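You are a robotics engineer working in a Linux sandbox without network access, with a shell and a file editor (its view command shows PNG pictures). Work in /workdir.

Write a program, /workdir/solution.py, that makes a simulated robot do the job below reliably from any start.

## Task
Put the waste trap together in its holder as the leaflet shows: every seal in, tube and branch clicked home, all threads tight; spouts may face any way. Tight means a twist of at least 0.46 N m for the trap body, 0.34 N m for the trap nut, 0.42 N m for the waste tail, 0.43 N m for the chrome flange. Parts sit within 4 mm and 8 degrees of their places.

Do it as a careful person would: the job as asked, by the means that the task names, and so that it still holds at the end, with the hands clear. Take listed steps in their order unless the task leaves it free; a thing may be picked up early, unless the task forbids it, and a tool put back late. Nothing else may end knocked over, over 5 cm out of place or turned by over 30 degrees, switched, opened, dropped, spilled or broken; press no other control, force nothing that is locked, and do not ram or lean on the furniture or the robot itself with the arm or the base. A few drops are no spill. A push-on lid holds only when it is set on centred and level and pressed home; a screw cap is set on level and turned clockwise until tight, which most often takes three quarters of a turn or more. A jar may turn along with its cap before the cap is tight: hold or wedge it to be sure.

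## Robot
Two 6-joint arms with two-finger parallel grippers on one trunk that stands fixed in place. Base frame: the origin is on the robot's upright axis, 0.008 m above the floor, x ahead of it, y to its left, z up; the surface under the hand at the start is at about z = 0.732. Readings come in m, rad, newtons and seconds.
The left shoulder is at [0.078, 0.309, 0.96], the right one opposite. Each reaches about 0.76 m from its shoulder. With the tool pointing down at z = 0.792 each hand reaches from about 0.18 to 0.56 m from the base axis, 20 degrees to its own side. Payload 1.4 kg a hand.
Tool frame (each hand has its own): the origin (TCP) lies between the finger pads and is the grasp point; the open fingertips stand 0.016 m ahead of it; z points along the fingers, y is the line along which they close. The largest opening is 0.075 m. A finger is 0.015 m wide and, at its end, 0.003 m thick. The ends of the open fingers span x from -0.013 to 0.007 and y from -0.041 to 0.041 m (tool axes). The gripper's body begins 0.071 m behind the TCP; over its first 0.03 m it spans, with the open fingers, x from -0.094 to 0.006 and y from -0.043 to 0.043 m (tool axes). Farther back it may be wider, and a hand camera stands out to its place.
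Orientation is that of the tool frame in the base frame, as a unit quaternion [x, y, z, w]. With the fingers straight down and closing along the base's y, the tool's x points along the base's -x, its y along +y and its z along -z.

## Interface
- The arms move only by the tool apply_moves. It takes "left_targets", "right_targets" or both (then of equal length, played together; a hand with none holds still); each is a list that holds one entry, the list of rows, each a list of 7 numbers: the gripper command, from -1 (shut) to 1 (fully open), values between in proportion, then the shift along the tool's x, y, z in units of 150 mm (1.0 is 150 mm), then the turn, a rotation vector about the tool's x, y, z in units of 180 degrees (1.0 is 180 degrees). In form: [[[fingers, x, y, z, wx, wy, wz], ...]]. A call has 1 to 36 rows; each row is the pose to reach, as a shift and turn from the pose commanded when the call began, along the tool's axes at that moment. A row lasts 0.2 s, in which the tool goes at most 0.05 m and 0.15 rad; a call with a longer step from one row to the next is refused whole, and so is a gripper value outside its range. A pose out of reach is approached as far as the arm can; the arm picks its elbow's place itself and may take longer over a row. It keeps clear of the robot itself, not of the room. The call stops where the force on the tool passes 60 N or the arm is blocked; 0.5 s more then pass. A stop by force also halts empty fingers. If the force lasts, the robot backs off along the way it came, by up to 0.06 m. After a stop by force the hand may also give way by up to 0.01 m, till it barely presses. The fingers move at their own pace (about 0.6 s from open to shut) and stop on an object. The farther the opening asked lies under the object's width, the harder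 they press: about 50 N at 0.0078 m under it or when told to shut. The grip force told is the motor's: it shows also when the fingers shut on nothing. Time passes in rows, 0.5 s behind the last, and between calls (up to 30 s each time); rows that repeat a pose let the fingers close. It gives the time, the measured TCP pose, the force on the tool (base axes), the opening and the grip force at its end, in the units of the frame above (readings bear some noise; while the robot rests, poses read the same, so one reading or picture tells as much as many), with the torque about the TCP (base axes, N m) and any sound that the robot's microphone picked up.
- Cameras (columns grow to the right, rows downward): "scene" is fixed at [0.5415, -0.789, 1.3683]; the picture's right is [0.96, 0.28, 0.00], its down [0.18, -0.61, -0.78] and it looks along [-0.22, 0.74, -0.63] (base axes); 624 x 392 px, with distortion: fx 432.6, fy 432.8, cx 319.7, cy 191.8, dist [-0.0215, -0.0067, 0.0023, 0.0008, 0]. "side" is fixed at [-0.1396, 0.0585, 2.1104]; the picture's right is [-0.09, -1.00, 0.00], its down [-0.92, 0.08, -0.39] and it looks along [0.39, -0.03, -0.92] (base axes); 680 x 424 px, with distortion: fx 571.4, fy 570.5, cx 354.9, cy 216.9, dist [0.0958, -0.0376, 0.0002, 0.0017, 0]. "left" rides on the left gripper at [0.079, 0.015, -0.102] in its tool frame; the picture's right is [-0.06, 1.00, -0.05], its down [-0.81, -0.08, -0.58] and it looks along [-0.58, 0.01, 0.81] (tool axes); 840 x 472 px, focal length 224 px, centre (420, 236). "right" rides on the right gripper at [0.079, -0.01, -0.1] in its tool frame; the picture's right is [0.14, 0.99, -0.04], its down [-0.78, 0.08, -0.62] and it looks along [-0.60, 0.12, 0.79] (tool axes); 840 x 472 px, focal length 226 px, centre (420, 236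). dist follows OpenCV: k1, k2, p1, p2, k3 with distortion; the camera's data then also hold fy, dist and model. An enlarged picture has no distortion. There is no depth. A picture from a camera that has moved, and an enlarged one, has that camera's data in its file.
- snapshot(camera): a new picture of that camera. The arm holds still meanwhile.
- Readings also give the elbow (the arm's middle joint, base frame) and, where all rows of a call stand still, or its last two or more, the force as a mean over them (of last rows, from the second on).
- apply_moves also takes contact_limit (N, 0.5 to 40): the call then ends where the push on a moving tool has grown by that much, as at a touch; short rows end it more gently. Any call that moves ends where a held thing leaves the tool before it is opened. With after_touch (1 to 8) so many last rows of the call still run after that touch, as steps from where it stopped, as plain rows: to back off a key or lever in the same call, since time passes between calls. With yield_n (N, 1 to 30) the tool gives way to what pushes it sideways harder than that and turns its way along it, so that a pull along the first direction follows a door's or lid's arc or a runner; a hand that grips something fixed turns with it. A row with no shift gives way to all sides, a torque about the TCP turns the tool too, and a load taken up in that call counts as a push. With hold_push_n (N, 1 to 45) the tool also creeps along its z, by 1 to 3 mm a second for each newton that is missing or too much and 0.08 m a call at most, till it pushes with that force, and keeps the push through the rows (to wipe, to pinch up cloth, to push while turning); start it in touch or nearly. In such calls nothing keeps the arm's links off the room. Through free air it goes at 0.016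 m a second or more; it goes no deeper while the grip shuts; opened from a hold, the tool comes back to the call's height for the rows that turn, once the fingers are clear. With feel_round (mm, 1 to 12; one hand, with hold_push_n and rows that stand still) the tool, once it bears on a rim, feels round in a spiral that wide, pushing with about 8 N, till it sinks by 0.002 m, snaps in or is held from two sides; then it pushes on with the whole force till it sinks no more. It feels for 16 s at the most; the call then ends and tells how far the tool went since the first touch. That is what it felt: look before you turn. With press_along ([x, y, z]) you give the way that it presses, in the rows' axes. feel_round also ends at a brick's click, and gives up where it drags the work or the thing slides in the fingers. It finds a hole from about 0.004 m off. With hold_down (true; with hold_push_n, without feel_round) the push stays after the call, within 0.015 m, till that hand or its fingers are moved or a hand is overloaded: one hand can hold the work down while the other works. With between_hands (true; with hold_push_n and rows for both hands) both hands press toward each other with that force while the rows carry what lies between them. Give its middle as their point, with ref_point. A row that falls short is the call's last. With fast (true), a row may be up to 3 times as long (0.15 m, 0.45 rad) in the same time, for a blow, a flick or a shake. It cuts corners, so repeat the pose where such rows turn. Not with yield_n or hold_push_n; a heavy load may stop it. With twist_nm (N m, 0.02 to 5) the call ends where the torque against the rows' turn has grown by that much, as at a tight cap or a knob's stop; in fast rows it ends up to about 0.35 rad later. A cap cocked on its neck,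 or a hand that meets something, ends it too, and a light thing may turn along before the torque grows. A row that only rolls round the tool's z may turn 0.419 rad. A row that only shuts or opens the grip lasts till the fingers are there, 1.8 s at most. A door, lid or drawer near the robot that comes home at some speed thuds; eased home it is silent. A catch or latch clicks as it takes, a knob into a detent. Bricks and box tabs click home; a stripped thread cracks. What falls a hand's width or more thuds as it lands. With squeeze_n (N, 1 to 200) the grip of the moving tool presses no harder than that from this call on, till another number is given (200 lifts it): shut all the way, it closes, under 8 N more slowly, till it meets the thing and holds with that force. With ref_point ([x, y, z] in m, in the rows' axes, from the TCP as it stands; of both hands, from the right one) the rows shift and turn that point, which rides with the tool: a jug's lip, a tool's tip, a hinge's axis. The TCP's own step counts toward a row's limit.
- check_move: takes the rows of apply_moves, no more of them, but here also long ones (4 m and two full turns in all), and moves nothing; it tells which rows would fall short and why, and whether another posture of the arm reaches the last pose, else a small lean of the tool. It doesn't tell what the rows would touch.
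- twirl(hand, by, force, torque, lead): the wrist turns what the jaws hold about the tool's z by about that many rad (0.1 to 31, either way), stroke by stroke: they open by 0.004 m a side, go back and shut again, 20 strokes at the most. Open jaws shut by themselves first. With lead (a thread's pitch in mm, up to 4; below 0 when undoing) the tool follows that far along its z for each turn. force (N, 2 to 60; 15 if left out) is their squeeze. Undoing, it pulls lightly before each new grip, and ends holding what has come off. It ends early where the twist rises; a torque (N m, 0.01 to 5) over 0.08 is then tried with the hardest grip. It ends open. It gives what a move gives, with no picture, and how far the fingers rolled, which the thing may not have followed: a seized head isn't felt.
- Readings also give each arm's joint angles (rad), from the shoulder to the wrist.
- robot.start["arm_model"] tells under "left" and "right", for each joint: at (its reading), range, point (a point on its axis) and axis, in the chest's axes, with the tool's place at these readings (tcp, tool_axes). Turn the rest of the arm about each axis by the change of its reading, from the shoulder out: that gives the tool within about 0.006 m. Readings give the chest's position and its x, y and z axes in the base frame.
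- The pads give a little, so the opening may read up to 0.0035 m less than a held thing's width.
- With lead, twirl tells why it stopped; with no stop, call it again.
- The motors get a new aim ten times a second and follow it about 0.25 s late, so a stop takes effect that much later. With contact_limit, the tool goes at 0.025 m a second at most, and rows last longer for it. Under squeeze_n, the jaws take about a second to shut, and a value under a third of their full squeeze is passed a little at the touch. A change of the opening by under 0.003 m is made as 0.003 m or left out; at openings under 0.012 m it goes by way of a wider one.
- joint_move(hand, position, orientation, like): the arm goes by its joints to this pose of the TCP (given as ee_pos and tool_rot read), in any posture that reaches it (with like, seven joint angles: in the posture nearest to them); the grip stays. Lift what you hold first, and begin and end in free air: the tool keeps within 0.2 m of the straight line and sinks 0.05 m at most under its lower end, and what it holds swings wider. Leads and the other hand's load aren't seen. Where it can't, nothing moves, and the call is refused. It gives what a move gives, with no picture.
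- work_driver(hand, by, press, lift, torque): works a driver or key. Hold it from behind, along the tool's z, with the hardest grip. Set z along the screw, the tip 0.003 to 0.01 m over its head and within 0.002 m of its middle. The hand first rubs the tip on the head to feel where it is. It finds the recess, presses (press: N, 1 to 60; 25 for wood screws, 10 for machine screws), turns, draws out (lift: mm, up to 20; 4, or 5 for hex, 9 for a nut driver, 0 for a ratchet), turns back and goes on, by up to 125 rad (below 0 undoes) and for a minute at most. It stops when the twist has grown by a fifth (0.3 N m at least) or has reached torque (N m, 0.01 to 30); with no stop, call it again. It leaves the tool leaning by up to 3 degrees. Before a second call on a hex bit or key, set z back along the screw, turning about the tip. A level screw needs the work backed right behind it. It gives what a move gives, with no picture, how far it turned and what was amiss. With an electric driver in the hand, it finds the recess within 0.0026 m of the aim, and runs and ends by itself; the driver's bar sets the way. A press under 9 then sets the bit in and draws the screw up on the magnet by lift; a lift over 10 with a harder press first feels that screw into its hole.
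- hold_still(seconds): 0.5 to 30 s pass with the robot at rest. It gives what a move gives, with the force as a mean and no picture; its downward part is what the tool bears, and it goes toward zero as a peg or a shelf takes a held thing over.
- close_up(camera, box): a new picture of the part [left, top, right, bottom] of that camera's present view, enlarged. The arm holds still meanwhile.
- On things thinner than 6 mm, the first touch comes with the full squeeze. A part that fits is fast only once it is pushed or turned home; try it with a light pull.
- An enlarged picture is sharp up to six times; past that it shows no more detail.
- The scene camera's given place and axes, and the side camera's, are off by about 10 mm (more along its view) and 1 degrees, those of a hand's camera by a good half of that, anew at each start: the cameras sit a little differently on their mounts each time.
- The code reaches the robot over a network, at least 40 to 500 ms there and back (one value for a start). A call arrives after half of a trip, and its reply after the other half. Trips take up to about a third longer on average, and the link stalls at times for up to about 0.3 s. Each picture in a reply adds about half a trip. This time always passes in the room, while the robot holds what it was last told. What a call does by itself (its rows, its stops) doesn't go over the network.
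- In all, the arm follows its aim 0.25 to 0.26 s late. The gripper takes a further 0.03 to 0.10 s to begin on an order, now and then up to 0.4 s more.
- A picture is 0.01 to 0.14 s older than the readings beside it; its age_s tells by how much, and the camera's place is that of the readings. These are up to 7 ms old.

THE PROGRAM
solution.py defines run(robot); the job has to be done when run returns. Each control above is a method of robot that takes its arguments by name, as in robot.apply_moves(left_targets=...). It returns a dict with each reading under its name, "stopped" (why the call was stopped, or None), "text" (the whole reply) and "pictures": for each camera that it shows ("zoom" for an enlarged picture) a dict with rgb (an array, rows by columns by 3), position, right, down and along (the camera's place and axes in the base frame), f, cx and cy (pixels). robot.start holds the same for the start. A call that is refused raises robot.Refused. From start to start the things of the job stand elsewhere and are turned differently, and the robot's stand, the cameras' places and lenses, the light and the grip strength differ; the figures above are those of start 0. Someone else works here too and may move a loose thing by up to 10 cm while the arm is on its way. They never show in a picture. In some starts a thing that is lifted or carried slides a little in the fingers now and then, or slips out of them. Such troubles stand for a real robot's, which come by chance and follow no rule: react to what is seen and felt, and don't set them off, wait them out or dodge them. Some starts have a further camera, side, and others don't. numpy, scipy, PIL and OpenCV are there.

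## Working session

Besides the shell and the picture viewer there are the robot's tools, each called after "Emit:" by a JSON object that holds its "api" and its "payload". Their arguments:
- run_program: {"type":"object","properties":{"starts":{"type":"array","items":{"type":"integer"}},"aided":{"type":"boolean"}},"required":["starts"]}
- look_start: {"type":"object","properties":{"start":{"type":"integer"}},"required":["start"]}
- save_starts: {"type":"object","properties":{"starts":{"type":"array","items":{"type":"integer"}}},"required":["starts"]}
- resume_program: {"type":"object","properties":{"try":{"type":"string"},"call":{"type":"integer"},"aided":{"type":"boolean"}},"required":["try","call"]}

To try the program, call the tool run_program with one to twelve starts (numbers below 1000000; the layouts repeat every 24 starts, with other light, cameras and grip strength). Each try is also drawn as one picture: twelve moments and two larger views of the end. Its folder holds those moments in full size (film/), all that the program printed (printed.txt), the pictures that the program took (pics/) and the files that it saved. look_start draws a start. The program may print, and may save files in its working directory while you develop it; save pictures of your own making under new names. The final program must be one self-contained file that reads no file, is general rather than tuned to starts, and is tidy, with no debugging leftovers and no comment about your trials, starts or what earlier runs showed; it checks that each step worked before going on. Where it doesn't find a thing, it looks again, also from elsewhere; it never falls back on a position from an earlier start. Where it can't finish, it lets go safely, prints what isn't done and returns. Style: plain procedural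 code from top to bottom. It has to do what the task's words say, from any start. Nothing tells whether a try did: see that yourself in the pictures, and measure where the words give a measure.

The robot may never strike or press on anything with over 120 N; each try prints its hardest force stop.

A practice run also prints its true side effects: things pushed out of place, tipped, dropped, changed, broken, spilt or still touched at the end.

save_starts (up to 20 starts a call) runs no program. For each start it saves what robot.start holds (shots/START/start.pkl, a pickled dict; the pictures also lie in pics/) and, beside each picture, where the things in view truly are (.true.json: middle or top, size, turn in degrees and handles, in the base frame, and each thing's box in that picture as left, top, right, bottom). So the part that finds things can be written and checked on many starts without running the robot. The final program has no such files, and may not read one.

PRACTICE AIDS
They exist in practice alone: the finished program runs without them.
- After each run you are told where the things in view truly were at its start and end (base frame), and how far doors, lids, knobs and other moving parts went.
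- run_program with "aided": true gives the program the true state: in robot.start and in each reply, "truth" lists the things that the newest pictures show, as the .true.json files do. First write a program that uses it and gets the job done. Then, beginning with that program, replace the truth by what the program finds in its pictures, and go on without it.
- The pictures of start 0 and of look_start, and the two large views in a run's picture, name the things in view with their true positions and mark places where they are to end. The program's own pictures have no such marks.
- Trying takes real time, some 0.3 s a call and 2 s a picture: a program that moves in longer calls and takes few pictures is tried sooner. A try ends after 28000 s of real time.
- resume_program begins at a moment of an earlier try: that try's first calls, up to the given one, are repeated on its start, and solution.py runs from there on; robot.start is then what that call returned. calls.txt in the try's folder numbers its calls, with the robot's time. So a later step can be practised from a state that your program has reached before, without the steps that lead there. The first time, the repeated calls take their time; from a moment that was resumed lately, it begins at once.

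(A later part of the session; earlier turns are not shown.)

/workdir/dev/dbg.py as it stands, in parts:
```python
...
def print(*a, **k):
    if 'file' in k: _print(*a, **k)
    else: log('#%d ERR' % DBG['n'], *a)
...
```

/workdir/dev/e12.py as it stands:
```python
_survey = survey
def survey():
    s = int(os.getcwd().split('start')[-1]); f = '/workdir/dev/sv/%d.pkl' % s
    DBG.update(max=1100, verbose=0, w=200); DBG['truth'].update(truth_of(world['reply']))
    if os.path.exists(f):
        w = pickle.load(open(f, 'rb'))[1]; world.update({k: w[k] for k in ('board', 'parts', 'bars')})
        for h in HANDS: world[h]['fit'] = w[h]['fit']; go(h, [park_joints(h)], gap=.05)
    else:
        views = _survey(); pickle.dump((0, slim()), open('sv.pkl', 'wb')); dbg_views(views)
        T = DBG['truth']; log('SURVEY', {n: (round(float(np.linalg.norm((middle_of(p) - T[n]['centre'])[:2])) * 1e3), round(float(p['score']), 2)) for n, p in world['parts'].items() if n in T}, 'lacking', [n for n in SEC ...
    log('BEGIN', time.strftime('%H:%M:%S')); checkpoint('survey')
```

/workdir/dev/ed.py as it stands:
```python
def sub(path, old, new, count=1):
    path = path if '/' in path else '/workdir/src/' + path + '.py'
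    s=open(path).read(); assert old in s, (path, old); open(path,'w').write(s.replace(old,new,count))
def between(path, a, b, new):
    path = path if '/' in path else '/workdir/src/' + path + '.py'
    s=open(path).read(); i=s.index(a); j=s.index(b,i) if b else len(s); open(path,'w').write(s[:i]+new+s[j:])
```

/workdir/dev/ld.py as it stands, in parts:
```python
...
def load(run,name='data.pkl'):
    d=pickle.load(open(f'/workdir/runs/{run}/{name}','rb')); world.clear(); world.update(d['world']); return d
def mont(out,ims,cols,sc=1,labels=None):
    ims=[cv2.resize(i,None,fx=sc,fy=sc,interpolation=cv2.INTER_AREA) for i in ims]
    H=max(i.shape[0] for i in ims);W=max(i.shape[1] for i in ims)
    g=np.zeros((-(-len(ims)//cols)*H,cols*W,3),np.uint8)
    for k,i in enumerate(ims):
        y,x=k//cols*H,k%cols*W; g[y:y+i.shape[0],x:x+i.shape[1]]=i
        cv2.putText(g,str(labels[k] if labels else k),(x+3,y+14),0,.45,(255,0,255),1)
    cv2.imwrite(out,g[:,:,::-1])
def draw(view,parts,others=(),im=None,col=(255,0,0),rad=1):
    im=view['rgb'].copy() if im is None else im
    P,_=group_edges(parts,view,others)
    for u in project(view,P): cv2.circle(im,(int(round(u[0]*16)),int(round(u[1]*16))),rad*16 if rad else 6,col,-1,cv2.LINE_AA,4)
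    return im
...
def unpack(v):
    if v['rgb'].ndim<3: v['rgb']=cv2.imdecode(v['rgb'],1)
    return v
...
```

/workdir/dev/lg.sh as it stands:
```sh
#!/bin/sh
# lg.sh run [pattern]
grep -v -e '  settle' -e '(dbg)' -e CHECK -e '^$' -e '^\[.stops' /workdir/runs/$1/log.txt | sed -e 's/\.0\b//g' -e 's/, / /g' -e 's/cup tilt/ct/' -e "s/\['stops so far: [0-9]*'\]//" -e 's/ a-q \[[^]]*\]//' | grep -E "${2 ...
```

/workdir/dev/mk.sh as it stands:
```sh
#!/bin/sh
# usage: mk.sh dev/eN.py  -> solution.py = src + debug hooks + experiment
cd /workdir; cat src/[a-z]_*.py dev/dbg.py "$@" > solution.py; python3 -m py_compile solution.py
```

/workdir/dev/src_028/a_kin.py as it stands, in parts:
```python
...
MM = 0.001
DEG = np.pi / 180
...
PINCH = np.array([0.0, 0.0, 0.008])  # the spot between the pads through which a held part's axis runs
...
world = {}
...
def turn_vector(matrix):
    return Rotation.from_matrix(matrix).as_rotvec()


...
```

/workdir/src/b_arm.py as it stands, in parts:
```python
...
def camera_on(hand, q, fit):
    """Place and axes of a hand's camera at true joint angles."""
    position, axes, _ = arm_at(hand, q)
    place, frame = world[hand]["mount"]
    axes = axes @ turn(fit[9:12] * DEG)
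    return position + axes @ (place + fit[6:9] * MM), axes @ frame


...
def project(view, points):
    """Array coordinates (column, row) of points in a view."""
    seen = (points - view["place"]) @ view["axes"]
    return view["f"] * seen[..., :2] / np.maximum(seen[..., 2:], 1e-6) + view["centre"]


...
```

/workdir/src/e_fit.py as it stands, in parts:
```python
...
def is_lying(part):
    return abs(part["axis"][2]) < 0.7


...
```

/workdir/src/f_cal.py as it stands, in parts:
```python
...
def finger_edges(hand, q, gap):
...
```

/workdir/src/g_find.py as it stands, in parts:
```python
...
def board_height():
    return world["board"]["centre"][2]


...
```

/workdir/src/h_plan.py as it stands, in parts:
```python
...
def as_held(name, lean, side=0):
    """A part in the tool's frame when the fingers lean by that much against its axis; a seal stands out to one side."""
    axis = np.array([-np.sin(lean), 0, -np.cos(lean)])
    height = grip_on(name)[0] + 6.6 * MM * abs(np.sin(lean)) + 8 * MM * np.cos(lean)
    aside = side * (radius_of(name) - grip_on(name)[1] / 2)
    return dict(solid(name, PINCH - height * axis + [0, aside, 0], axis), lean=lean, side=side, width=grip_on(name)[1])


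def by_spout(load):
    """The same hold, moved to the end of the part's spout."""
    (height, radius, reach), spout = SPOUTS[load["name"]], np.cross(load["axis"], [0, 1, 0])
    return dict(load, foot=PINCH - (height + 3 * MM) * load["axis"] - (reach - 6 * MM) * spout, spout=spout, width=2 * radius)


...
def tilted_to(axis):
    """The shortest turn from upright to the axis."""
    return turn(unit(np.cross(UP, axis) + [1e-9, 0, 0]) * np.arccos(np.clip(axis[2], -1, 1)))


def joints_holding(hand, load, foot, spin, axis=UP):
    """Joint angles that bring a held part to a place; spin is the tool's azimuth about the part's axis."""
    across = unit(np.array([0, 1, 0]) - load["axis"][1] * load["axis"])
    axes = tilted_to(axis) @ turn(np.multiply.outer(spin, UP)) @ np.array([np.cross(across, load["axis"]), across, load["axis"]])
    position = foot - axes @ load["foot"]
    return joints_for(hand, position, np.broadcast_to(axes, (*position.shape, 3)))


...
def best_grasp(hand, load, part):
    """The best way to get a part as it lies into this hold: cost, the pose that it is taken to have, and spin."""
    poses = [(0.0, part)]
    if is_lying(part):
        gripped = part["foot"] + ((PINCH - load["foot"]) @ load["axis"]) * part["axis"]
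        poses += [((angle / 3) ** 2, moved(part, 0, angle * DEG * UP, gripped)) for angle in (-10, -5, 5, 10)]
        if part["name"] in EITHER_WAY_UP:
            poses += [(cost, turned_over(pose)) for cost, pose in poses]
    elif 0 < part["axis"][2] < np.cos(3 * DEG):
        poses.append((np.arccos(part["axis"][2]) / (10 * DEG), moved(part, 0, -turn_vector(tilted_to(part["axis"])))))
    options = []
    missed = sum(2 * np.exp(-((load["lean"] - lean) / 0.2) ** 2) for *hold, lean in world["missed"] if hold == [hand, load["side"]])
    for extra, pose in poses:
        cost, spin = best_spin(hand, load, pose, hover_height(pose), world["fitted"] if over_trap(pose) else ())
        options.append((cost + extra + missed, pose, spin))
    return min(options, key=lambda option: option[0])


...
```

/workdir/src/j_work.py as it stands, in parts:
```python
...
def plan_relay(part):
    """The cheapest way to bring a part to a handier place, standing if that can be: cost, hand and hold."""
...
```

Emit:
{"api": "run_program", "payload": {"starts": [20], "aided": true}}

```text
start 20: the program ran to its end; ended at 134 s after 96 calls; force stops 0; side effects: none; picture: runs/040_start20/film.png
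truly, at the start (base frame, m): black cup seal middle [0.374, 0.252, 0.764], turned -78.0 degrees; red pipe seal middle [0.447, 0.367, 0.764], turned 130.0 degrees; yellow slip ring middle [0.446, -0.097, 0.764], turned -80.0 degrees; blue washer middle [0.561, -0.164, 0.764], turned -67.0 degrees; overflow collar middle [0.731, -0.073, 0.758], turned -149.0 degrees; orange sink seal middle [0.354, 0.35, 0.765], turned -78.0 degrees; basin stopper middle [0.27, 0.48, 0.767], turned -142.0 degrees; trap body middle [0.462, 0.026, 0.786], turned -44.0 degrees; dip tube middle [0.55, 0.083, 0.77], turned 103.0 degrees; trap nut middle [0.389, 0.014, 0.766], turned 10.0 degrees; hose branch middle [0.526, 0.493, 0.782], turned -145.0 degrees; waste tail middle [0.399, -0.156, 0.775], turned -48.0 degrees; chrome flange middle [0.471, 0.271, 0.768], turned 33.0 degrees; green work board middle [0.485, 0.148, 0.756], turned -78.0 degrees; trap cup middle [0.526, 0.156, 0.78], turned -78.0 degrees
truly, at the end (base frame, m): black cup seal middle [0.374, 0.253, 0.764], turned -78.0 degrees; red pipe seal middle [0.447, 0.367, 0.764], turned 130.0 degrees; yellow slip ring middle [0.447, -0.097, 0.764], turned -80.0 degrees; blue washer middle [0.524, 0.401, 0.756], turned -31.0 degrees; overflow collar middle [0.731, -0.074, 0.758], turned -149.0 degrees; orange sink seal middle [0.354, 0.35, 0.765], turned -78.0 degrees; basin stopper middle [0.27, 0.48, 0.767], turned -142.0 degrees; trap body middle [0.462, 0.026, 0.786], turned -44.0 degrees; dip tube middle [0.548, 0.093, 0.77], turned 102.0 degrees; trap nut middle [0.389, 0.014, 0.766], turned 10.0 degrees; hose branch middle [0.526, 0.493, 0.782], turned -145.0 degrees; waste tail middle [0.399, -0.156, 0.775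], turned -48.0 degrees; chrome flange middle [0.471, 0.271, 0.768], turned 33.0 degrees; trap cup middle [0.527, 0.156, 0.78], turned -78.0 degrees; leaflet middle [0.779, 0.208, 0.876], turned -78.0 degrees; green work board middle [0.485, 0.148, 0.756], turned -78.0 degrees
```

```bash
cd /workdir; for s in 20; do echo "== $s"; sh dev/lg.sh 039_start$s '.' 130 | sed -e 's/blue washer/b/' -e 's/ t [0-9]*$//' | awk '/PICK/{printf "\n"} {printf "%s ", $0}'; done; ls runs | tail -2
```

```text
== 20
038_start8
040_start20grep: /workdir/runs/039_start20/log.txt: No such file or directory
```

```bash
cd /workdir && sed -e 's/\.0\b//g' runs/040_start20/log.txt | cut -c1-140; ls runs/040_start20/m | tr '\n' ' '
```

```text
BEGIN 00:18:10
#2 PICK blue washer right lean 25 0 t 4
  settle 1 [2.1, -0.1, 4.6] [0.6, 0.7, -0]
#8 closed 49.3 [-1.4, -0.1, 0.4] None tip over foot -0.8 1
#10 picked gap 49.3 off [2.1, -0.2, 3.6] [-0.2, -1.1, 0.1]
#19 PICK blue washer left lean 30 1 t 29
  settle 6 [0.7, 0.2, 1.9] [0.5, -0.3, 1.7]
#31 closed 3.6 [-2.5, 0.6, 5.7] None tip over foot 1.3 1
#33 picked gap 3.2 off [0.8, -0.5, 2.4] [-0.2, -0.6, 0.1]
#42 PICK blue washer left lean 30 -1 t 63
  settle 6 [0.6, 0.3, 4.4] [1.2, -0.1, 1.3]
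#53 closed 2.9 [-0.7, 0.4, 3.7] None tip over foot 0.9 0
#55 picked gap 2.5 off [4.4, 0.6, 0.7] [-1.2, -2, 0.8]
#64 PICK overflow collar right lean 45 0 t 87
  settle 6 [-0, -1.1, 6.1] [0.1, 0.7, 6.2]
#75 ERR the grasp missed the overflow collar
#75 PICK overflow collar right lean 45 0 t 106
  settle 7 [3.4, -1, 11.2] [3.3, 0.7, 4.9]
#86 ERR the grasp missed the overflow collar
#86 PICK overflow collar right lean 45 0 t 120
  settle 6 [1.4, 0.7, 5.9] [1.9, 0.1, 4.5]
#96 ERR the grasp missed the overflow collar
004_1.pkl 008_2.pkl 010_3.pkl 012_4.pkl 022_5.pkl 031_6.pkl 033_7.pkl 035_8.pkl 044_9.pkl 053_10.pkl 055_11.pkl 057_12.pkl 067_13.pkl 067_14.pkl 067_15.pkl 067_16.pkl 077_17.pkl 088_18.pkl 
```

```bash
cd /workdir && cat > dev/x.py <<'E'
exec(open('/workdir/dev/ld.py').read())
world.update(pickle.load(open('/workdir/dev/sv/20.pkl','rb'))[1]); ims=[]
for f in ('077_17','088_18'):
    d=pickle.load(open(f'/workdir/runs/040_start20/m/{f}.pkl','rb')); p=d['after'][0]; v=unpack(d['view']); print(p['foot'],p['axis'],p['spout'],d['share'],v['q'],v['place']); world['parts'][p['name']]=p
    im=draw(v,[p]); u=project(v,p['foot']+.01*p['axis']+.045*p['spout']); cv2.circle(im,tuple(u.astype(int)),5,(0,0,255),2); ims.append(im)
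r=plan_relay(p); print(r[0],r[2]['lean']/DEG,r[2]['width'])
for lean in (40,45,50,54,58):
  for l in (as_held(p['name'],lean*DEG),by_spout(as_held(p['name'],lean*DEG))):
    c,pose,spin=best_grasp('right',l,p); q=joints_holding('right',l,pose['foot'],spin,pose['axis'])
    print(lean,l['width'],round(c,1),pose['axis'],q,'cam',camera_on('right',q,world['right']['fit'])[0][2]-board_height(),'tips',finger_edges('right',q,.07)[0][:,2].min()-board_height())
mont('/workdir/dev/a.png',ims,2,.55)
E
python3 dev/x.py
```

```text
[ 0.737 -0.085  0.734] [0.157 0.04  0.987] [-0.77  -0.621  0.148] 0.8267425826610176 [ 0.266  1.346  0.577  0.46   0.159 -0.164] [ 0.577 -0.166  0.797]
[ 0.737 -0.085  0.734] [0.157 0.041 0.987] [-0.769 -0.622  0.149] 0.8484624903030782 [ 0.298  1.349  0.563  0.449  0.034 -0.038] [ 0.572 -0.142  0.8  ]
9.947849866846903 45.0 0.015
40 0.051000000000000004 inf [0.157 0.041 0.987] [ 0.277  1.587  0.24   2.157  0.179 -2.93 ] cam 0.014816547586917528 tips -0.0008873371749564818
40 0.015 inf [0.157 0.041 0.987] [ 0.264  1.597  0.24   2.149  0.17  -2.938] cam 0.009974937020491903 tips -0.005728947741382107
45 0.051000000000000004 inf [0.157 0.041 0.987] [ 0.272  1.604  0.24   2.228  0.193 -2.949] cam 0.008915519443119413 tips 0.005339040045614141
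45 0.015 9.7 [-0.  0.  1.] [ 0.298  1.419  0.577  0.361  0.036 -0.036] cam 0.016067576025449726 tips -0.007797725130539668
50 0.051000000000000004 inf [0.157 0.041 0.987] [ 0.268  1.622  0.24   2.298  0.206 -2.969] cam 0.0039062346337125353 tips 0.012471801422856865
50 0.015 8.8 [-0.  0.  1.] [ 0.229  1.382  0.699  0.228  0.303 -0.265] cam 0.0041729244123613896 tips -0.007634914342891874
54 0.051000000000000004 inf [0.157 0.041 0.987] [ 0.265  1.636  0.24   2.354  0.214 -2.985] cam 0.0005665563606483959 tips 0.018794188881935847
54 0.015 inf [0.157 0.041 0.987] [ 0.253  1.643  0.24   2.349  0.204 -2.99 ] cam -0.002843415079881284 tips 0.015384217441406278
58 0.051000000000000004 inf [0.157 0.041 0.987] [ 0.262  1.652  0.24   2.41   0.222 -3.002] cam -0.002166567453336432 tips 0.0256262756260226
58 0.015 3.2 [0.157 0.041 0.987] [ 0.217  1.433  0.56   0.341  0.342 -0.232] cam 0.011981873422152067 tips -0.003965051456349067
```

View /workdir/dev/a.png

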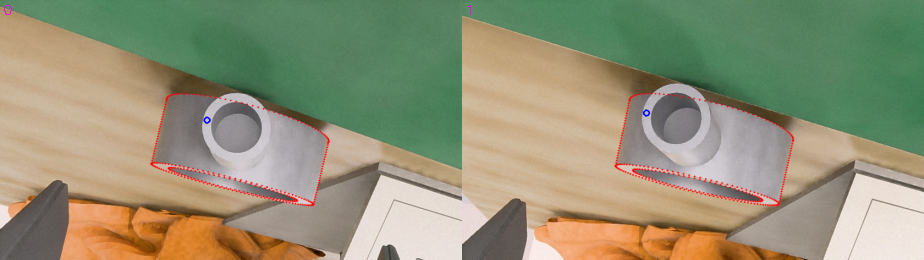

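```bash
cd /workdir && cat > dev/x2.py <<'E'
exec(open('/workdir/dev/ed.py').read())
sub('h_plan','''    poses = [(0.0, part)]
    if is_lying(part):
        gripped = part["foot"] + ((PINCH - load["foot"]) @ load["axis"]) * part["axis"]
''','''    poses = [(0.0, part)]
    gripped = part["foot"] + sum(((PINCH - load["foot"]) @ load[way]) * part[way] for way in ("axis", "spout"))
    if is_lying(part):
''')
sub('h_plan','-turn_vector(tilted_to(part["axis"])))))','-turn_vector(tilted_to(part["axis"])), gripped)))')
sub('h_plan','(height + 3 * MM) * load["axis"]','(height + 5 * MM) * load["axis"]')
E
python3 dev/x2.py; python3 dev/x.py | grep -v inf | tail -4; sh dev/mk.sh dev/e12.py; cat dev/mock.py | head -60
```

```text
[ 0.737 -0.085  0.734] [0.157 0.041 0.987] [-0.769 -0.622  0.149] 0.8484624903030782 [ 0.298  1.349  0.563  0.449  0.034 -0.038] [ 0.572 -0.142  0.8  ]
10.051786815624567 50.0 0.015
50 0.015 6.0 [-0.  0.  1.] [ 0.229  1.376  0.681  0.253  0.303 -0.265] cam 0.011898754787745047 tips 9.091603249178348e-05
58 0.015 2.8 [0.157 0.041 0.987] [ 0.254  1.351  0.722  0.232  0.198 -0.126] cam 0.015063964258004492 tips -0.0009547316203223355
# offline smoke test: perfect kinematics, vision stubbed.  mock.py start
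exec(open('/workdir/dev/ld.py').read())
os.makedirs('/tmp/mock',exist_ok=True); os.chdir('/tmp/mock')
class Robot:
    class Refused(Exception): pass
    def __init__(s):
        s.pose={h:list(arm_at(h,world[h]['aim'])[:2]) for h in HANDS}; s.gap={h:.05 for h in HANDS}; s.t=0; s.turned=0; s.pics=0; s.n=0; s.name=None
    def reply(s,**k):
        r=dict(time_s=s.t,stopped=None,text='heard: snap' if s.name in CLICKS and world['left']['load'] is None and s.n%5==0 or s.name in CLICKS and s.n%7==0 else '',pictures={},truth=[dict(name='trap cup',centre=[0,0,0],foot_top_z=[0,0],tilt=0,yaw=0)])
        for h in HANDS:
            r.update({h+'_ee_pos':s.pose[h][0],h+'_tool_rot':Rotation.from_matrix(s.pose[h][1]).as_quat(),h+'_ft_force':[0,0,2],h+'_ft_torque':[0,0,1.0*(s.turned>15)],h+'_gripper_force':0,h+'_joint angles':[0]*7,
                      h+'_finger_gap':max(s.gap[h],GRIPS[s.name][1]-.001 if s.name else 0)})
        s.n+=1; return dict(r,**k)
    def apply_moves(s,**k):
        for h in HANDS:
            if h+'_targets' in k:
                rows=np.array(k[h+'_targets'][0]); assert 1<=len(rows)<=36 and np.isfinite(rows).all() and np.abs(rows[:,0]).max()<=1+1e-12,rows
                p0,R0=s.pose[h]; p,R=p0,R0
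                for r in rows:
                    p1,R1=p0+R0@r[1:4]*.15,R0@turn(r[4:]*np.pi)
                    assert np.linalg.norm(p1-p)<=.05 and np.linalg.norm(turn_vector(R1@R.T))<=.15,(np.linalg.norm(p1-p),np.linalg.norm(turn_vector(R1@R.T)))
                    if 'twist_nm' in k: s.turned-=turn_vector(R1@R.T)[2]
                    p,R=p1,R1
                s.pose[h]=[p,R]; s.gap[h]=(rows[-1,0]+1)/2*.075; s.t+=.2*len(rows)+.7
        return s.reply()
    def pic(s,h):
        p,R=s.pose[h]; place,frame=world[h]['mount']; A=R@frame; s.pics+=1; s.t+=.3
        return dict(rgb=np.zeros((472,840,3),np.uint8),f=224,cx=420,cy=236,position=p+R@place,right=A[:,0],down=A[:,1],along=A[:,2])
    def snapshot(s,camera): return dict(pictures={camera:s.pic(camera)})
    def close_up(s,camera,box): return dict(pictures={'zoom':s.pic(camera)})
    def joint_move(s,hand,position,orientation,like): return s.reply()
    def hold_still(s,seconds): s.t+=seconds; return s.reply()
def measure(parts,view,others=(),*a,**k): group_edges(parts,view,others); return parts,.9
def refine(parts,views,others=(),*a,**k): return parts,.9
_cs=colour_share
def colour_share(*a): _cs(*a); return 1.
_lr=locate_ring
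def locate_ring(p,*a): return p[0],.9
JOINT_LAG=JOINT_LAG*1e-3; JOINT_DROOP=JOINT_DROOP*0; JOINT_PLAY=JOINT_PLAY*0
exec(open('/workdir/dev/dbg.py').read()); DBG.update(max=3000,verbose=0)
for s in map(int,sys.argv[1:]):
    found(s); world.update(fitted=['trap cup'],missing=set(),heard='',missed=[],unseen=0)
    for h in HANDS: world[h].update(lead=0.,play=0.,stopped=True,aim=park_joints(h))
    R=world['robot']=Robot(); world['reply']=R.reply(); DBG['calls']=0; out=[]
    for name in SEATS:
        R.name,R.turned=name,0; t0,n0,p0,c0=R.t,R.n,R.pics,time.process_time()
        try: fit(name)
        except RuntimeError as e: _print('ERR',e); world['parts'][name]=seated(name); world['fitted'].append(name)
        out.append('%s %ds %dc %dp cpu%d'%(name.split()[0],R.t-t0,R.n-n0,R.pics-p0,time.process_time()-c0))
    _print(s,'total',int(R.t),R.n,R.pics,out)
```

```bash
cd /workdir && sed -i "s/GRIPS\[s.name\]/grip_on(s.name)/; s/missed=\[\],unseen=0)/missed=[],unseen=0); world['washer on bar']=True/" dev/mock.py && timeout 500 python3 dev/mock.py 9 1 2>&1 | cut -c1-420; grep -c . /tmp/mock/log.txt; grep ERR /tmp/mock/log.txt | head -5
```

```text
9 total 719 293 83 ['black 19s 11c 7p cpu0', 'trap 110s 38c 5p cpu1', 'dip 69s 31c 12p cpu3', 'red 24s 11c 7p cpu0', 'yellow 28s 16c 6p cpu0', 'trap 113s 40c 6p cpu1', 'hose 20s 11c 5p cpu0', 'blue 25s 12c 6p cpu0', 'waste 111s 40c 5p cpu1', 'overflow 28s 14c 6p cpu0', 'orange 21s 10c 7p cpu0', 'chrome 119s 46c 5p cpu1', 'basin 27s 12c 6p cpu0']
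1 total 724 304 84 ['black 20s 11c 7p cpu0', 'trap 104s 34c 5p cpu1', 'dip 60s 31c 10p cpu1', 'red 17s 10c 7p cpu0', 'yellow 22s 15c 6p cpu0', 'trap 107s 36c 6p cpu1', 'hose 20s 11c 5p cpu0', 'blue 21s 11c 6p cpu0', 'waste 127s 51c 5p cpu1', 'overflow 28s 14c 6p cpu0', 'orange 18s 10c 7p cpu0', 'chrome 111s 39c 5p cpu1', 'basin 61s 30c 9p cpu1']
552
```

Emit:
{"api": "run_program", "payload": {"starts": [44,32,43,25,27,37,23,6,18,21,33,10], "aided": true}}

```text
start 44: the program ran to its end; ended at 1415 s after 717 calls; force stops 0; side effects: none; picture: runs/041_start44/film.png
truly, at the start (base frame, m): black cup seal middle [0.374, 0.252, 0.764], turned -78.0 degrees; red pipe seal middle [0.447, 0.367, 0.764], turned 130.0 degrees; yellow slip ring middle [0.446, -0.097, 0.764], turned -80.0 degrees; blue washer middle [0.359, 0.351, 0.764], turned -67.0 degrees; overflow collar middle [0.731, -0.073, 0.758], turned -149.0 degrees; orange sink seal middle [0.556, -0.165, 0.765], turned -79.0 degrees; basin stopper middle [0.27, 0.48, 0.767], turned -142.0 degrees; trap body middle [0.462, 0.026, 0.786], turned -44.0 degrees; dip tube middle [0.55, 0.082, 0.77], turned -77.0 degrees; trap nut middle [0.389, 0.014, 0.766], turned 10.0 degrees; hose branch middle [0.526, 0.493, 0.782], turned -145.0 degrees; waste tail middle [0.399, -0.156, 0.775], turned -48.0 degrees; chrome flange middle [0.471, 0.271, 0.768], turned 33.0 degrees; green work board middle [0.485, 0.148, 0.756], turned -78.0 degrees; trap cup middle [0.526, 0.156, 0.78], turned -78.0 degrees
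truly, at the end (base frame, m): black cup seal middle [0.491, 0.208, 0.792], turned -34.0 degrees; red pipe seal middle [0.491, 0.208, 0.861], turned 149.0 degrees; yellow slip ring middle [0.491, 0.208, 0.866], turned -20.0 degrees; blue washer middle [0.492, 0.207, 0.928], turned -60.0 degrees; overflow collar middle [0.497, 0.201, 0.958], turned -51.0 degrees; orange sink seal middle [0.496, 0.438, 0.757], turned 58.0 degrees; basin stopper middle [0.258, 0.549, 0.767], turned -146.0 degrees; trap body middle [0.489, 0.219, 0.826], turned 99.0 degrees; dip tube middle [0.491, 0.208, 0.867], turned -152.0 degrees; trap nut middle [0.491, 0.208, 0.86], turned -155.0 degrees; hose branch middle [0.479, 0.21, 0.914], turned 173.0 degrees; waste tail middle [0.491, 0.208, 0.951], turned 153.0 degrees; chrome flange middle [0.443, 0.334, 0.768], turned 29.0 degrees; numbered head middle [0.483, 0.741, 0.852], turned -78.0 degrees; tamper guard middle [0.483, 0.741, 0.851], turned -78.0 degrees

start 32: the program ran to its end; ended at 1321 s after 544 calls; force stops 0; side effects: none; picture: runs/041_start32/film.png
truly, at the start (base frame, m): black cup seal middle [0.33, 0.051, 0.761], turned -116.0 degrees; red pipe seal middle [0.281, -0.3, 0.762], turned 84.0 degrees; yellow slip ring middle [0.437, 0.141, 0.761], turned 65.0 degrees; blue washer middle [0.359, -0.401, 0.761], turned -93.0 degrees; overflow collar middle [0.536, -0.384, 0.761], turned 143.0 degrees; orange sink seal middle [0.342, 0.154, 0.762], turned -75.0 degrees; basin stopper middle [0.5, 0.05, 0.765], turned 13.0 degrees; trap body middle [0.416, -0.261, 0.784], turned 135.0 degrees; dip tube middle [0.525, 0.269, 0.767], turned 99.0 degrees; trap nut middle [0.323, -0.04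, 0.763], turned 95.0 degrees; hose branch middle [0.31, -0.132, 0.779], turned 135.0 degrees; waste tail middle [0.434, 0.226, 0.772], turned -84.0 degrees; chrome flange middle [0.227, -0.363, 0.765], turned 175.0 degrees; numbered head middle [0.593, 0.479, 0.85], turned -98.0 degrees; tamper guard middle [0.593, 0.479, 0.848], turned -98.0 degrees; scrap tray middle [0.563, 0.373, 0.751], turned -117.0 degrees
truly, at the end (base frame, m): black cup seal middle [0.441, -0.088, 0.789], turned -176.0 degrees; red pipe seal middle [0.441, -0.089, 0.859], turned -158.0 degrees; yellow slip ring middle [0.441, -0.089, 0.863], turned 5.0 degrees; blue washer middle [0.442, -0.088, 0.927], turned -84.0 degrees; overflow collar middle [0.539, -0.384, 0.76], turned 141.0 degrees; orange sink seal middle [0.342, 0.154, 0.762], turned -75.0 degrees; basin stopper middle [0.5, 0.05, 0.765], turned 13.0 degrees; trap body middle [0.451, -0.095, 0.824], turned -34.0 degrees; dip tube middle [0.441, -0.088, 0.864], turned 88.0 degrees; trap nut middle [0.441, -0.088, 0.857], turned -113.0 degrees; hose branch middle [0.445, -0.077, 0.913], turned 69.0 degrees; waste tail middle [0.441, -0.088, 0.95], turned -21.0 degrees; chrome flange middle [0.227, -0.363, 0.765], turned 175.0 degrees; numbered head middle [0.593, 0.479, 0.85], turned -98.0 degrees; tamper guard middle [0.593, 0.479, 0.848], turned -98.0 degrees

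start 43: the program ran to its end; ended at 1738 s after 787 calls; force stops 0; side effects: none; picture: runs/041_start43/film.png
truly, at the start (base frame, m): black cup seal middle [0.447, 0.125, 0.762], turned 68.0 degrees; red pipe seal middle [0.557, 0.205, 0.762], turned 84.0 degrees; yellow slip ring middle [0.363, -0.22, 0.762], turned -89.0 degrees; blue washer middle [0.439, -0.329, 0.762], turned -103.0 degrees; overflow collar middle [0.543, -0.317, 0.762], turned -128.0 degrees; orange sink seal middle [0.462, 0.224, 0.763], turned -83.0 degrees; basin stopper middle [0.698, 0.159, 0.766], turned -123.0 degrees; trap body middle [0.505, -0.173, 0.784], turned -63.0 degrees; dip tube middle [0.449, 0.036, 0.768], turned -145.0 degrees; trap nut middle [0.362, -0.044, 0.764], turned -93.0 degrees; hose branch middle [0.676, 0.284, 0.78], turned -23.0 degrees; waste tail middle [0.567, 0.141, 0.773], turned -76.0 degrees; chrome flange middle [0.308, -0.303, 0.766], turned 22.0 degrees
truly, at the end (base frame, m): black cup seal middle [0.543, -0.024, 0.79], turned 27.0 degrees; red pipe seal middle [0.543, -0.024, 0.86], turned 120.0 degrees; yellow slip ring middle [0.543, -0.024, 0.864], turned -112.0 degrees; blue washer middle [0.544, -0.025, 0.926], turned -8.0 degrees; overflow collar middle [0.541, -0.034, 0.956], turned -101.0 degrees; orange sink seal middle [0.543, -0.024, 0.97], turned -174.0 degrees; basin stopper middle [0.698, 0.159, 0.766], turned -123.0 degrees; trap body middle [0.535, -0.017, 0.824], turned 139.0 degrees; dip tube middle [0.543, -0.024, 0.865], turned 123.0 degrees; trap nut middle [0.543, -0.024, 0.858], turned 73.0 degrees; hose branch middle [0.55, -0.034, 0.912], turned -55.0 degrees; waste tail middle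 [0.543, -0.024, 0.949], turned 71.0 degrees; chrome flange middle [0.306, -0.303, 0.772], turned 10.0 degrees

start 25: the program ran to its end; ended at 1239 s after 689 calls; force stops 0; side effects: none; picture: runs/041_start25/film.png
truly, at the start (base frame, m): black cup seal middle [0.468, 0.067, 0.757], turned -88.0 degrees; red pipe seal middle [0.575, 0.152, 0.757], turned -90.0 degrees; yellow slip ring middle [0.414, -0.285, 0.757], turned 69.0 degrees; blue washer middle [0.496, -0.389, 0.757], turned -98.0 degrees; overflow collar middle [0.577, -0.43, 0.757], turned -177.0 degrees; orange sink seal middle [0.478, 0.164, 0.758], turned -114.0 degrees; basin stopper middle [0.664, 0.26, 0.761], turned -2.0 degrees; trap body middle [0.398, 0.0, 0.779], turned 30.0 degrees; dip tube middle [0.725, 0.091, 0.763], turned -133.0 degrees; trap nut middle [0.577, -0.224, 0.759], turned -39.0 degrees; hose branch middle [0.406, -0.149, 0.775], turned -70.0 degrees; waste tail middle [0.546, 0.283, 0.768], turned -39.0 degrees; chrome flange middle [0.342, -0.351, 0.761], turned -30.0 degrees; green work board middle [0.535, -0.071, 0.749], turned -98.0 degrees; trap cup middle [0.577, -0.078, 0.773], turned -98.0 degrees
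truly, at the end (base frame, m): black cup seal middle [0.577, -0.077, 0.785], turned -153.0 degrees; red pipe seal middle [0.577, -0.077, 0.854], turned -83.0 degrees; yellow slip ring middle [0.576, -0.077, 0.859], turned 21.0 degrees; blue washer middle [0.577, -0.077, 0.921], turned -55.0 degrees; overflow collar middle [0.569, -0.084, 0.951], turned -139.0 degrees; orange sink seal middle [0.577, -0.077, 0.964], turned -158.0 degrees; basin stopper middle [0.576, -0.077, 0.979], turned -46.0 degrees; trap body middle [0.565, -0.077, 0.819], turned 176.0 degrees; dip tube middle [0.577, -0.077, 0.86], turned 59.0 degrees; trap nut middle [0.577, -0.077, 0.853], turned 148.0 degrees; hose branch middle [0.576, -0.089, 0.907], turned -90.0 degrees; waste tail middle [0.577, -0.077, 0.944], turned 98.0 degrees; chrome flange middle [0.577, -0.077, 0.961], turned -152.0 degrees

start 27: the program ran to its end; ended at 1227 s after 722 calls; force stops 0; side effects: none; picture: runs/041_start27/film.png
truly, at the start (base frame, m): black cup seal middle [0.461, 0.211, 0.77], turned -91.0 degrees; red pipe seal middle [0.414, -0.141, 0.77], turned 76.0 degrees; yellow slip ring middle [0.574, 0.294, 0.77], turned 53.0 degrees; blue washer middle [0.48, 0.309, 0.77], turned -126.0 degrees; overflow collar middle [0.611, -0.23, 0.77], turned -174.0 degrees; orange sink seal middle [0.493, -0.242, 0.771], turned -115.0 degrees; basin stopper middle [0.507, 0.401, 0.774], turned 60.0 degrees; trap body middle [0.502, -0.088, 0.792], turned -98.0 degrees; dip tube middle [0.673, 0.227, 0.776], turned -97.0 degrees; trap nut middle [0.354, -0.252, 0.772], turned 63.0 degrees; hose branch middle [0.648, 0.365, 0.788], turned 107.0 degrees; waste tail middle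 [0.638, 0.161, 0.781], turned 11.0 degrees; chrome flange middle [0.449, 0.038, 0.774], turned -177.0 degrees; green work board middle [0.533, 0.075, 0.762], turned -99.0 degrees; trap cup middle [0.575, 0.068, 0.786], turned -99.0 degrees
truly, at the end (base frame, m): black cup seal middle [0.576, 0.068, 0.798], turned -47.0 degrees; red pipe seal middle [0.576, 0.068, 0.868], turned 131.0 degrees; yellow slip ring middle [0.576, 0.067, 0.872], turned -41.0 degrees; blue washer middle [0.576, 0.068, 0.934], turned 177.0 degrees; overflow collar middle [0.566, 0.066, 0.964], turned -167.0 degrees; orange sink seal middle [0.576, 0.068, 0.977], turned -129.0 degrees; basin stopper middle [0.575, 0.068, 0.992], turned 27.0 degrees; trap body middle [0.576, 0.079, 0.832], turned 89.0 degrees; dip tube middle [0.576, 0.068, 0.873], turned -169.0 degrees; trap nut middle [0.576, 0.068, 0.866], turned -85.0 degrees; hose branch middle [0.576, 0.08, 0.92], turned 87.0 degrees; waste tail middle [0.576, 0.068, 0.957], turned 175.0 degrees; chrome flange middle [0.576, 0.068, 0.974], turned -9.0 degrees

start 37: the program ran to its end; ended at 1343 s after 695 calls; force stops 0; side effects: none; picture: runs/041_start37/film.png
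truly, at the start (base frame, m): black cup seal middle [0.421, 0.084, 0.753], turned 102.0 degrees; red pipe seal middle [0.512, 0.192, 0.753], turned -93.0 degrees; yellow slip ring middle [0.445, -0.272, 0.753], turned 103.0 degrees; blue washer middle [0.546, -0.355, 0.753], turned 79.0 degrees; overflow collar middle [0.653, -0.339, 0.753], turned -20.0 degrees; orange sink seal middle [0.413, 0.183, 0.754], turned -92.0 degrees; basin stopper middle [0.551, 0.235, 0.756], turned 169.0 degrees; trap body middle [0.398, -0.023, 0.775], turned 122.0 degrees; dip tube middle [0.667, 0.091, 0.759], turned 179.0 degrees; trap nut middle [0.469, -0.168, 0.755], turned -145.0 degrees; hose branch middle [0.544, 0.071, 0.771], turned -95.0 degrees; waste tail middle [0.481, 0.307, 0.764], turned 2.0 degrees; chrome flange middle [0.483, -0.334, 0.757], turned 123.0 degrees; numbered head middle [0.596, 0.554, 0.841], turned -86.0 degrees; tamper guard middle [0.596, 0.554, 0.84], turned -86.0 degrees; scrap tray middle [0.586, 0.453, 0.743], turned -105.0 degrees
truly, at the end (base frame, m): black cup seal middle [0.56, -0.032, 0.781], turned 61.0 degrees; red pipe seal middle [0.56, -0.032, 0.85], turned -34.0 degrees; yellow slip ring middle [0.561, -0.031, 0.855], turned 175.0 degrees; blue washer middle [0.561, -0.032, 0.917], turned 67.0 degrees; overflow collar middle [0.568, -0.026, 0.947], turned 34.0 degrees; orange sink seal middle [0.56, -0.031, 0.96], turned -146.0 degrees; basin stopper middle [0.56, -0.031, 0.975], turned 139.0 degrees; trap body middle [0.558, -0.043, 0.815], turned -103.0 degrees; dip tube middle [0.56, -0.032, 0.856], turned 118.0 degrees; trap nut middle [0.56, -0.032, 0.849], turned 33.0 degrees; hose branch middle [0.557, -0.043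, 0.903], turned -105.0 degrees; waste tail middle [0.56, -0.032, 0.94], turned 131.0 degrees; chrome flange middle [0.56, -0.032, 0.957], turned -33.0 degrees; numbered head middle [0.596, 0.554, 0.841], turned -86.0 degrees; tamper guard middle [0.596, 0.554, 0.84], turned -86.0 degrees; corroded capsule middle [0.547, 0.592, 0.748], turned -50.0 degrees

start 23: the program ran to its end; ended at 1515 s after 746 calls; force stops 0; side effects: none; picture: runs/041_start23/film.png
truly, at the start (base frame, m): black cup seal middle [0.423, 0.195, 0.761], turned 79.0 degrees; red pipe seal middle [0.408, -0.158, 0.761], turned 65.0 degrees; yellow slip ring middle [0.529, 0.288, 0.761], turned -75.0 degrees; blue washer middle [0.437, 0.293, 0.761], turned 71.0 degrees; overflow collar middle [0.572, -0.293, 0.761], turned 163.0 degrees; orange sink seal middle [0.496, -0.256, 0.762], turned -120.0 degrees; basin stopper middle [0.552, 0.155, 0.765], turned 52.0 degrees; trap body middle [0.381, 0.023, 0.783], turned 130.0 degrees; dip tube middle [0.367, 0.42, 0.767], turned -10.0 degrees; trap nut middle [0.436, -0.058, 0.763], turned 142.0 degrees; hose branch middle [0.553, -0.015, 0.779], turned 0.0 degrees; waste tail middle [0.655, 0.206, 0.772], turned -99.0 degrees; chrome flange middle [0.349, -0.284, 0.765], turned -35.0 degrees; green work board middle [0.507, 0.064, 0.753], turned -94.0 degrees; trap cup middle [0.55, 0.062, 0.777], turned -94.0 degrees
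truly, at the end (base frame, m): black cup seal middle [0.55, 0.062, 0.789], turned 133.0 degrees; red pipe seal middle [0.55, 0.062, 0.859], turned 129.0 degrees; yellow slip ring middle [0.55, 0.062, 0.863], turned -174.0 degrees; blue washer middle [0.55, 0.062, 0.925], turned -3.0 degrees; overflow collar middle [0.542, 0.056, 0.955], turned -140.0 degrees; orange sink seal middle [0.55, 0.062, 0.968], turned -13.0 degrees; basin stopper middle [0.55, 0.062, 0.983], turned 44.0 degrees; trap body middle [0.558, 0.054, 0.823], turned -41.0 degrees; dip tube middle [0.55, 0.062, 0.864], turned -168.0 degrees; trap nut middle [0.55, 0.062, 0.857], turned -24.0 degrees; hose branch middle [0.561, 0.06, 0.911], turned -9.0 degrees; waste tail middle [0.55, 0.062, 0.948], turned 51.0 degrees; chrome flange middle [0.55, 0.062, 0.965], turned 174.0 degrees

start 6: the program ran to its end; ended at 931 s after 569 calls; force stops 0; side effects: none; picture: runs/041_start6/film.png
truly, at the start (base frame, m): black cup seal middle [0.387, 0.19, 0.765], turned 96.0 degrees; red pipe seal middle [0.471, 0.3, 0.766], turned -92.0 degrees; yellow slip ring middle [0.425, -0.161, 0.765], turned 109.0 degrees; blue washer middle [0.533, -0.239, 0.765], turned 119.0 degrees; overflow collar middle [0.662, -0.178, 0.765], turned -80.0 degrees; orange sink seal middle [0.377, 0.292, 0.766], turned 113.0 degrees; basin stopper middle [0.566, 0.201, 0.769], turned -128.0 degrees; trap body middle [0.52, -0.053, 0.788], turned -50.0 degrees; dip tube middle [0.376, 0.094, 0.771], turned 173.0 degrees; trap nut middle [0.435, -0.071, 0.767], turned -37.0 degrees; hose branch middle [0.605, 0.37, 0.783], turned 19.0 degrees; waste tail middle [0.335, 0.405, 0.776],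 turned 37.0 degrees; chrome flange middle [0.409, -0.296, 0.769], turned -172.0 degrees; green work board middle [0.487, 0.077, 0.758], turned -83.0 degrees; trap cup middle [0.529, 0.081, 0.781], turned -83.0 degrees
truly, at the end (base frame, m): black cup seal middle [0.529, 0.081, 0.793], turned 131.0 degrees; red pipe seal middle [0.528, 0.082, 0.863], turned 143.0 degrees; yellow slip ring middle [0.529, 0.081, 0.868], turned 127.0 degrees; blue washer middle [0.53, 0.081, 0.93], turned -170.0 degrees; overflow collar middle [0.528, 0.071, 0.96], turned -90.0 degrees; orange sink seal middle [0.529, 0.081, 0.972], turned 130.0 degrees; basin stopper middle [0.529, 0.081, 0.987], turned -145.0 degrees; trap body middle [0.523, 0.091, 0.828], turned 121.0 degrees; dip tube middle [0.529, 0.081, 0.868], turned 175.0 degrees; trap nut middle [0.529, 0.081, 0.862], turned 157.0 degrees; hose branch middle [0.54, 0.078, 0.916], turned -14.0 degrees; waste tail middle [0.529, 0.081, 0.953], turned 150.0 degrees; chrome flange middle [0.529, 0.081, 0.969], turned 78.0 degrees; numbered head middle [0.537, 0.668, 0.854], turned -83.0 degrees; tamper guard middle [0.537, 0.668, 0.852], turned -83.0 degrees

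start 18: the program ran to its end; ended at 906 s after 561 calls; force stops 0; side effects: none; picture: runs/041_start18/film.png
truly, at the start (base frame, m): black cup seal middle [0.331, 0.068, 0.759], turned 76.0 degrees; red pipe seal middle [0.308, -0.283, 0.759], turned -102.0 degrees; yellow slip ring middle [0.439, 0.163, 0.759], turned -89.0 degrees; blue washer middle [0.396, -0.38, 0.759], turned -83.0 degrees; overflow collar middle [0.54, -0.263, 0.759], turned 31.0 degrees; orange sink seal middle [0.345, 0.169, 0.76], turned -104.0 degrees; basin stopper middle [0.554, 0.059, 0.763], turned -63.0 degrees; trap body middle [0.43, -0.167, 0.781], turned -8.0 degrees; dip tube middle [0.513, 0.264, 0.765], turned -136.0 degrees; trap nut middle [0.238, -0.382, 0.761], turned 109.0 degrees; hose branch middle [0.333, -0.094, 0.777], turned 153.0 degrees; waste tail middle [0.505, 0.158, 0.77], turned 79.0 degrees; chrome flange middle [0.367, -0.269, 0.763], turned -67.0 degrees; green work board middle [0.413, -0.062, 0.751], turned -94.0 degrees; trap cup middle [0.455, -0.065, 0.775], turned -94.0 degrees
truly, at the end (base frame, m): black cup seal middle [0.455, -0.065, 0.787], turned 10.0 degrees; red pipe seal middle [0.455, -0.065, 0.857], turned -155.0 degrees; yellow slip ring middle [0.455, -0.065, 0.861], turned -111.0 degrees; blue washer middle [0.456, -0.065, 0.923], turned 13.0 degrees; overflow collar middle [0.462, -0.058, 0.953], turned 52.0 degrees; orange sink seal middle [0.455, -0.065, 0.966], turned -150.0 degrees; basin stopper middle [0.456, -0.065, 0.982], turned -45.0 degrees; trap body middle [0.444, -0.064, 0.821], turned 176.0 degrees; dip tube middle [0.455, -0.065, 0.862], turned 51.0 degrees; trap nut middle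 [0.455, -0.065, 0.855], turned -106.0 degrees; hose branch middle [0.444, -0.061, 0.909], turned 162.0 degrees; waste tail middle [0.455, -0.065, 0.946], turned -138.0 degrees; chrome flange middle [0.455, -0.065, 0.963], turned 106.0 degrees; numbered head middle [0.571, 0.51, 0.847], turned -94.0 degrees; tamper guard middle [0.571, 0.51, 0.846], turned -94.0 degrees; scrap tray middle [0.531, 0.415, 0.749], turned -88.0 degrees

start 21: the program ran to its end; ended at 892 s after 525 calls; force stops 0; side effects: none; picture: runs/041_start21/film.png
truly, at the start (base frame, m): black cup seal middle [0.404, 0.233, 0.762], turned -104.0 degrees; red pipe seal middle [0.407, -0.121, 0.763], turned 85.0 degrees; yellow slip ring middle [0.498, 0.337, 0.762], turned -97.0 degrees; blue washer middle [0.504, -0.21, 0.762], turned -74.0 degrees; overflow collar middle [0.618, -0.237, 0.762], turned 4.0 degrees; orange sink seal middle [0.398, 0.335, 0.763], turned 83.0 degrees; basin stopper middle [0.624, 0.271, 0.766], turned -114.0 degrees; trap body middle [0.507, -0.087, 0.785], turned 4.0 degrees; dip tube middle [0.527, 0.462, 0.768], turned -168.0 degrees; trap nut middle [0.352, -0.013, 0.764], turned 54.0 degrees; hose branch middle [0.349, 0.406, 0.78], turned 114.0 degrees; waste tail middle [0.391, 0.1, 0.773], turned 57.0 degrees; chrome flange middle [0.368, -0.196, 0.766], turned 121.0 degrees; green work board middle [0.49, 0.111, 0.755], turned -89.0 degrees; trap cup middle [0.533, 0.112, 0.778], turned -89.0 degrees
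truly, at the end (base frame, m): black cup seal middle [0.533, 0.112, 0.79], turned -59.0 degrees; red pipe seal middle [0.533, 0.112, 0.86], turned 142.0 degrees; yellow slip ring middle [0.534, 0.112, 0.865], turned 165.0 degrees; blue washer middle [0.533, 0.112, 0.927], turned 5.0 degrees; overflow collar middle [0.539, 0.12, 0.957], turned 55.0 degrees; orange sink seal middle [0.533, 0.112, 0.97], turned 137.0 degrees; basin stopper middle [0.533, 0.112, 0.984], turned -132.0 degrees; trap body middle [0.522, 0.11, 0.825], turned -169.0 degrees; dip tube middle [0.533, 0.112, 0.865], turned 88.0 degrees; trap nut middle [0.533, 0.112, 0.859], turned -106.0 degrees; hose branch middle [0.533, 0.124, 0.913], turned 94.0 degrees; waste tail middle [0.533, 0.112, 0.95], turned -134.0 degrees; chrome flange middle [0.533, 0.112, 0.967], turned -30.0 degrees

start 33: the program ran to its end; ended at 1476 s after 850 calls; force stops 0; side effects: none; picture: runs/041_start33/film.png
truly, at the start (base frame, m): black cup seal middle [0.47, 0.135, 0.765], turned -102.0 degrees; red pipe seal middle [0.584, 0.217, 0.766], turned 57.0 degrees; yellow slip ring middle [0.418, -0.218, 0.765], turned 54.0 degrees; blue washer middle [0.488, 0.235, 0.765], turned -108.0 degrees; overflow collar middle [0.593, -0.331, 0.765], turned 87.0 degrees; orange sink seal middle [0.49, -0.321, 0.766], turned -113.0 degrees; basin stopper middle [0.751, 0.238, 0.769], turned -111.0 degrees; trap body middle [0.467, -0.11, 0.788], turned 2.0 degrees; dip tube middle [0.471, 0.039, 0.771], turned 160.0 degrees; trap nut middle [0.347, -0.281, 0.767], turned -1.0 degrees; hose branch middle [0.396, 0.024, 0.783], turned -142.0 degrees; waste tail middle [0.572, 0.294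, 0.776], turned 167.0 degrees; chrome flange middle [0.638, 0.105, 0.769], turned 46.0 degrees; green work board middle [0.538, -0.005, 0.758], turned -99.0 degrees; trap cup middle [0.58, -0.012, 0.781], turned -99.0 degrees
truly, at the end (base frame, m): black cup seal middle [0.58, -0.012, 0.793], turned -123.0 degrees; red pipe seal middle [0.58, -0.012, 0.863], turned 73.0 degrees; yellow slip ring middle [0.58, -0.012, 0.867], turned 41.0 degrees; blue washer middle [0.58, -0.012, 0.93], turned -176.0 degrees; overflow collar middle [0.57, -0.009, 0.96], turned 163.0 degrees; orange sink seal middle [0.58, -0.012, 0.973], turned -3.0 degrees; basin stopper middle [0.58, -0.012, 0.987], turned -131.0 degrees; trap body middle [0.568, -0.011, 0.828], turned 176.0 degrees; dip tube middle [0.58, -0.012, 0.869], turned 93.0 degrees; trap nut middle [0.58, -0.012, 0.862], turned 162.0 degrees; hose branch middle [0.569, -0.016, 0.916], turned -158.0 degrees; waste tail middle [0.58, -0.012, 0.953], turned -54.0 degrees; chrome flange middle [0.58, -0.012, 0.97], turned -147.0 degrees

start 10: the program ran to its end; ended at 1219 s after 653 calls; force stops 0; side effects: none; picture: runs/041_start10/film.png
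truly, at the start (base frame, m): black cup seal middle [0.439, 0.206, 0.77], turned 98.0 degrees; red pipe seal middle [0.419, -0.151, 0.77], turned -100.0 degrees; yellow slip ring middle [0.533, 0.302, 0.77], turned 89.0 degrees; blue washer middle [0.435, 0.306, 0.77], turned -77.0 degrees; overflow collar middle [0.628, -0.22, 0.77], turned -71.0 degrees; orange sink seal middle [0.507, -0.243, 0.771], turned -73.0 degrees; basin stopper middle [0.474, 0.143, 0.774], turned 71.0 degrees; trap body middle [0.56, -0.091, 0.792], turned 24.0 degrees; dip tube middle [0.563, 0.207, 0.776], turned 172.0 degrees; trap nut middle [0.384, 0.067, 0.772], turned 125.0 degrees; hose branch middle [0.591, 0.422, 0.788], turned 145.0 degrees; waste tail middle [0.487, 0.438, 0.781], turned -47.0 degrees; chrome flange middle [0.353, -0.279, 0.774], turned 154.0 degrees
truly, at the end (base frame, m): black cup seal middle [0.56, 0.075, 0.798], turned 131.0 degrees; red pipe seal middle [0.559, 0.075, 0.868], turned -40.0 degrees; yellow slip ring middle [0.559, 0.075, 0.872], turned -88.0 degrees; blue washer middle [0.56, 0.074, 0.934], turned -149.0 degrees; overflow collar middle [0.569, 0.072, 0.964], turned -16.0 degrees; orange sink seal middle [0.559, 0.074, 0.977], turned 17.0 degrees; basin stopper middle [0.559, 0.075, 0.992], turned 64.0 degrees; trap body middle [0.549, 0.071, 0.832], turned -160.0 degrees; dip tube middle [0.559, 0.075, 0.873], turned -127.0 degrees; trap nut middle [0.56, 0.075, 0.866], turned -49.0 degrees; hose branch middle [0.555, 0.085, 0.92], turned 114.0 degrees; waste tail middle [0.559, 0.075, 0.957], turned 73.0 degrees; chrome flange middle [0.559, 0.075, 0.974], turned -2.0 degrees
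```

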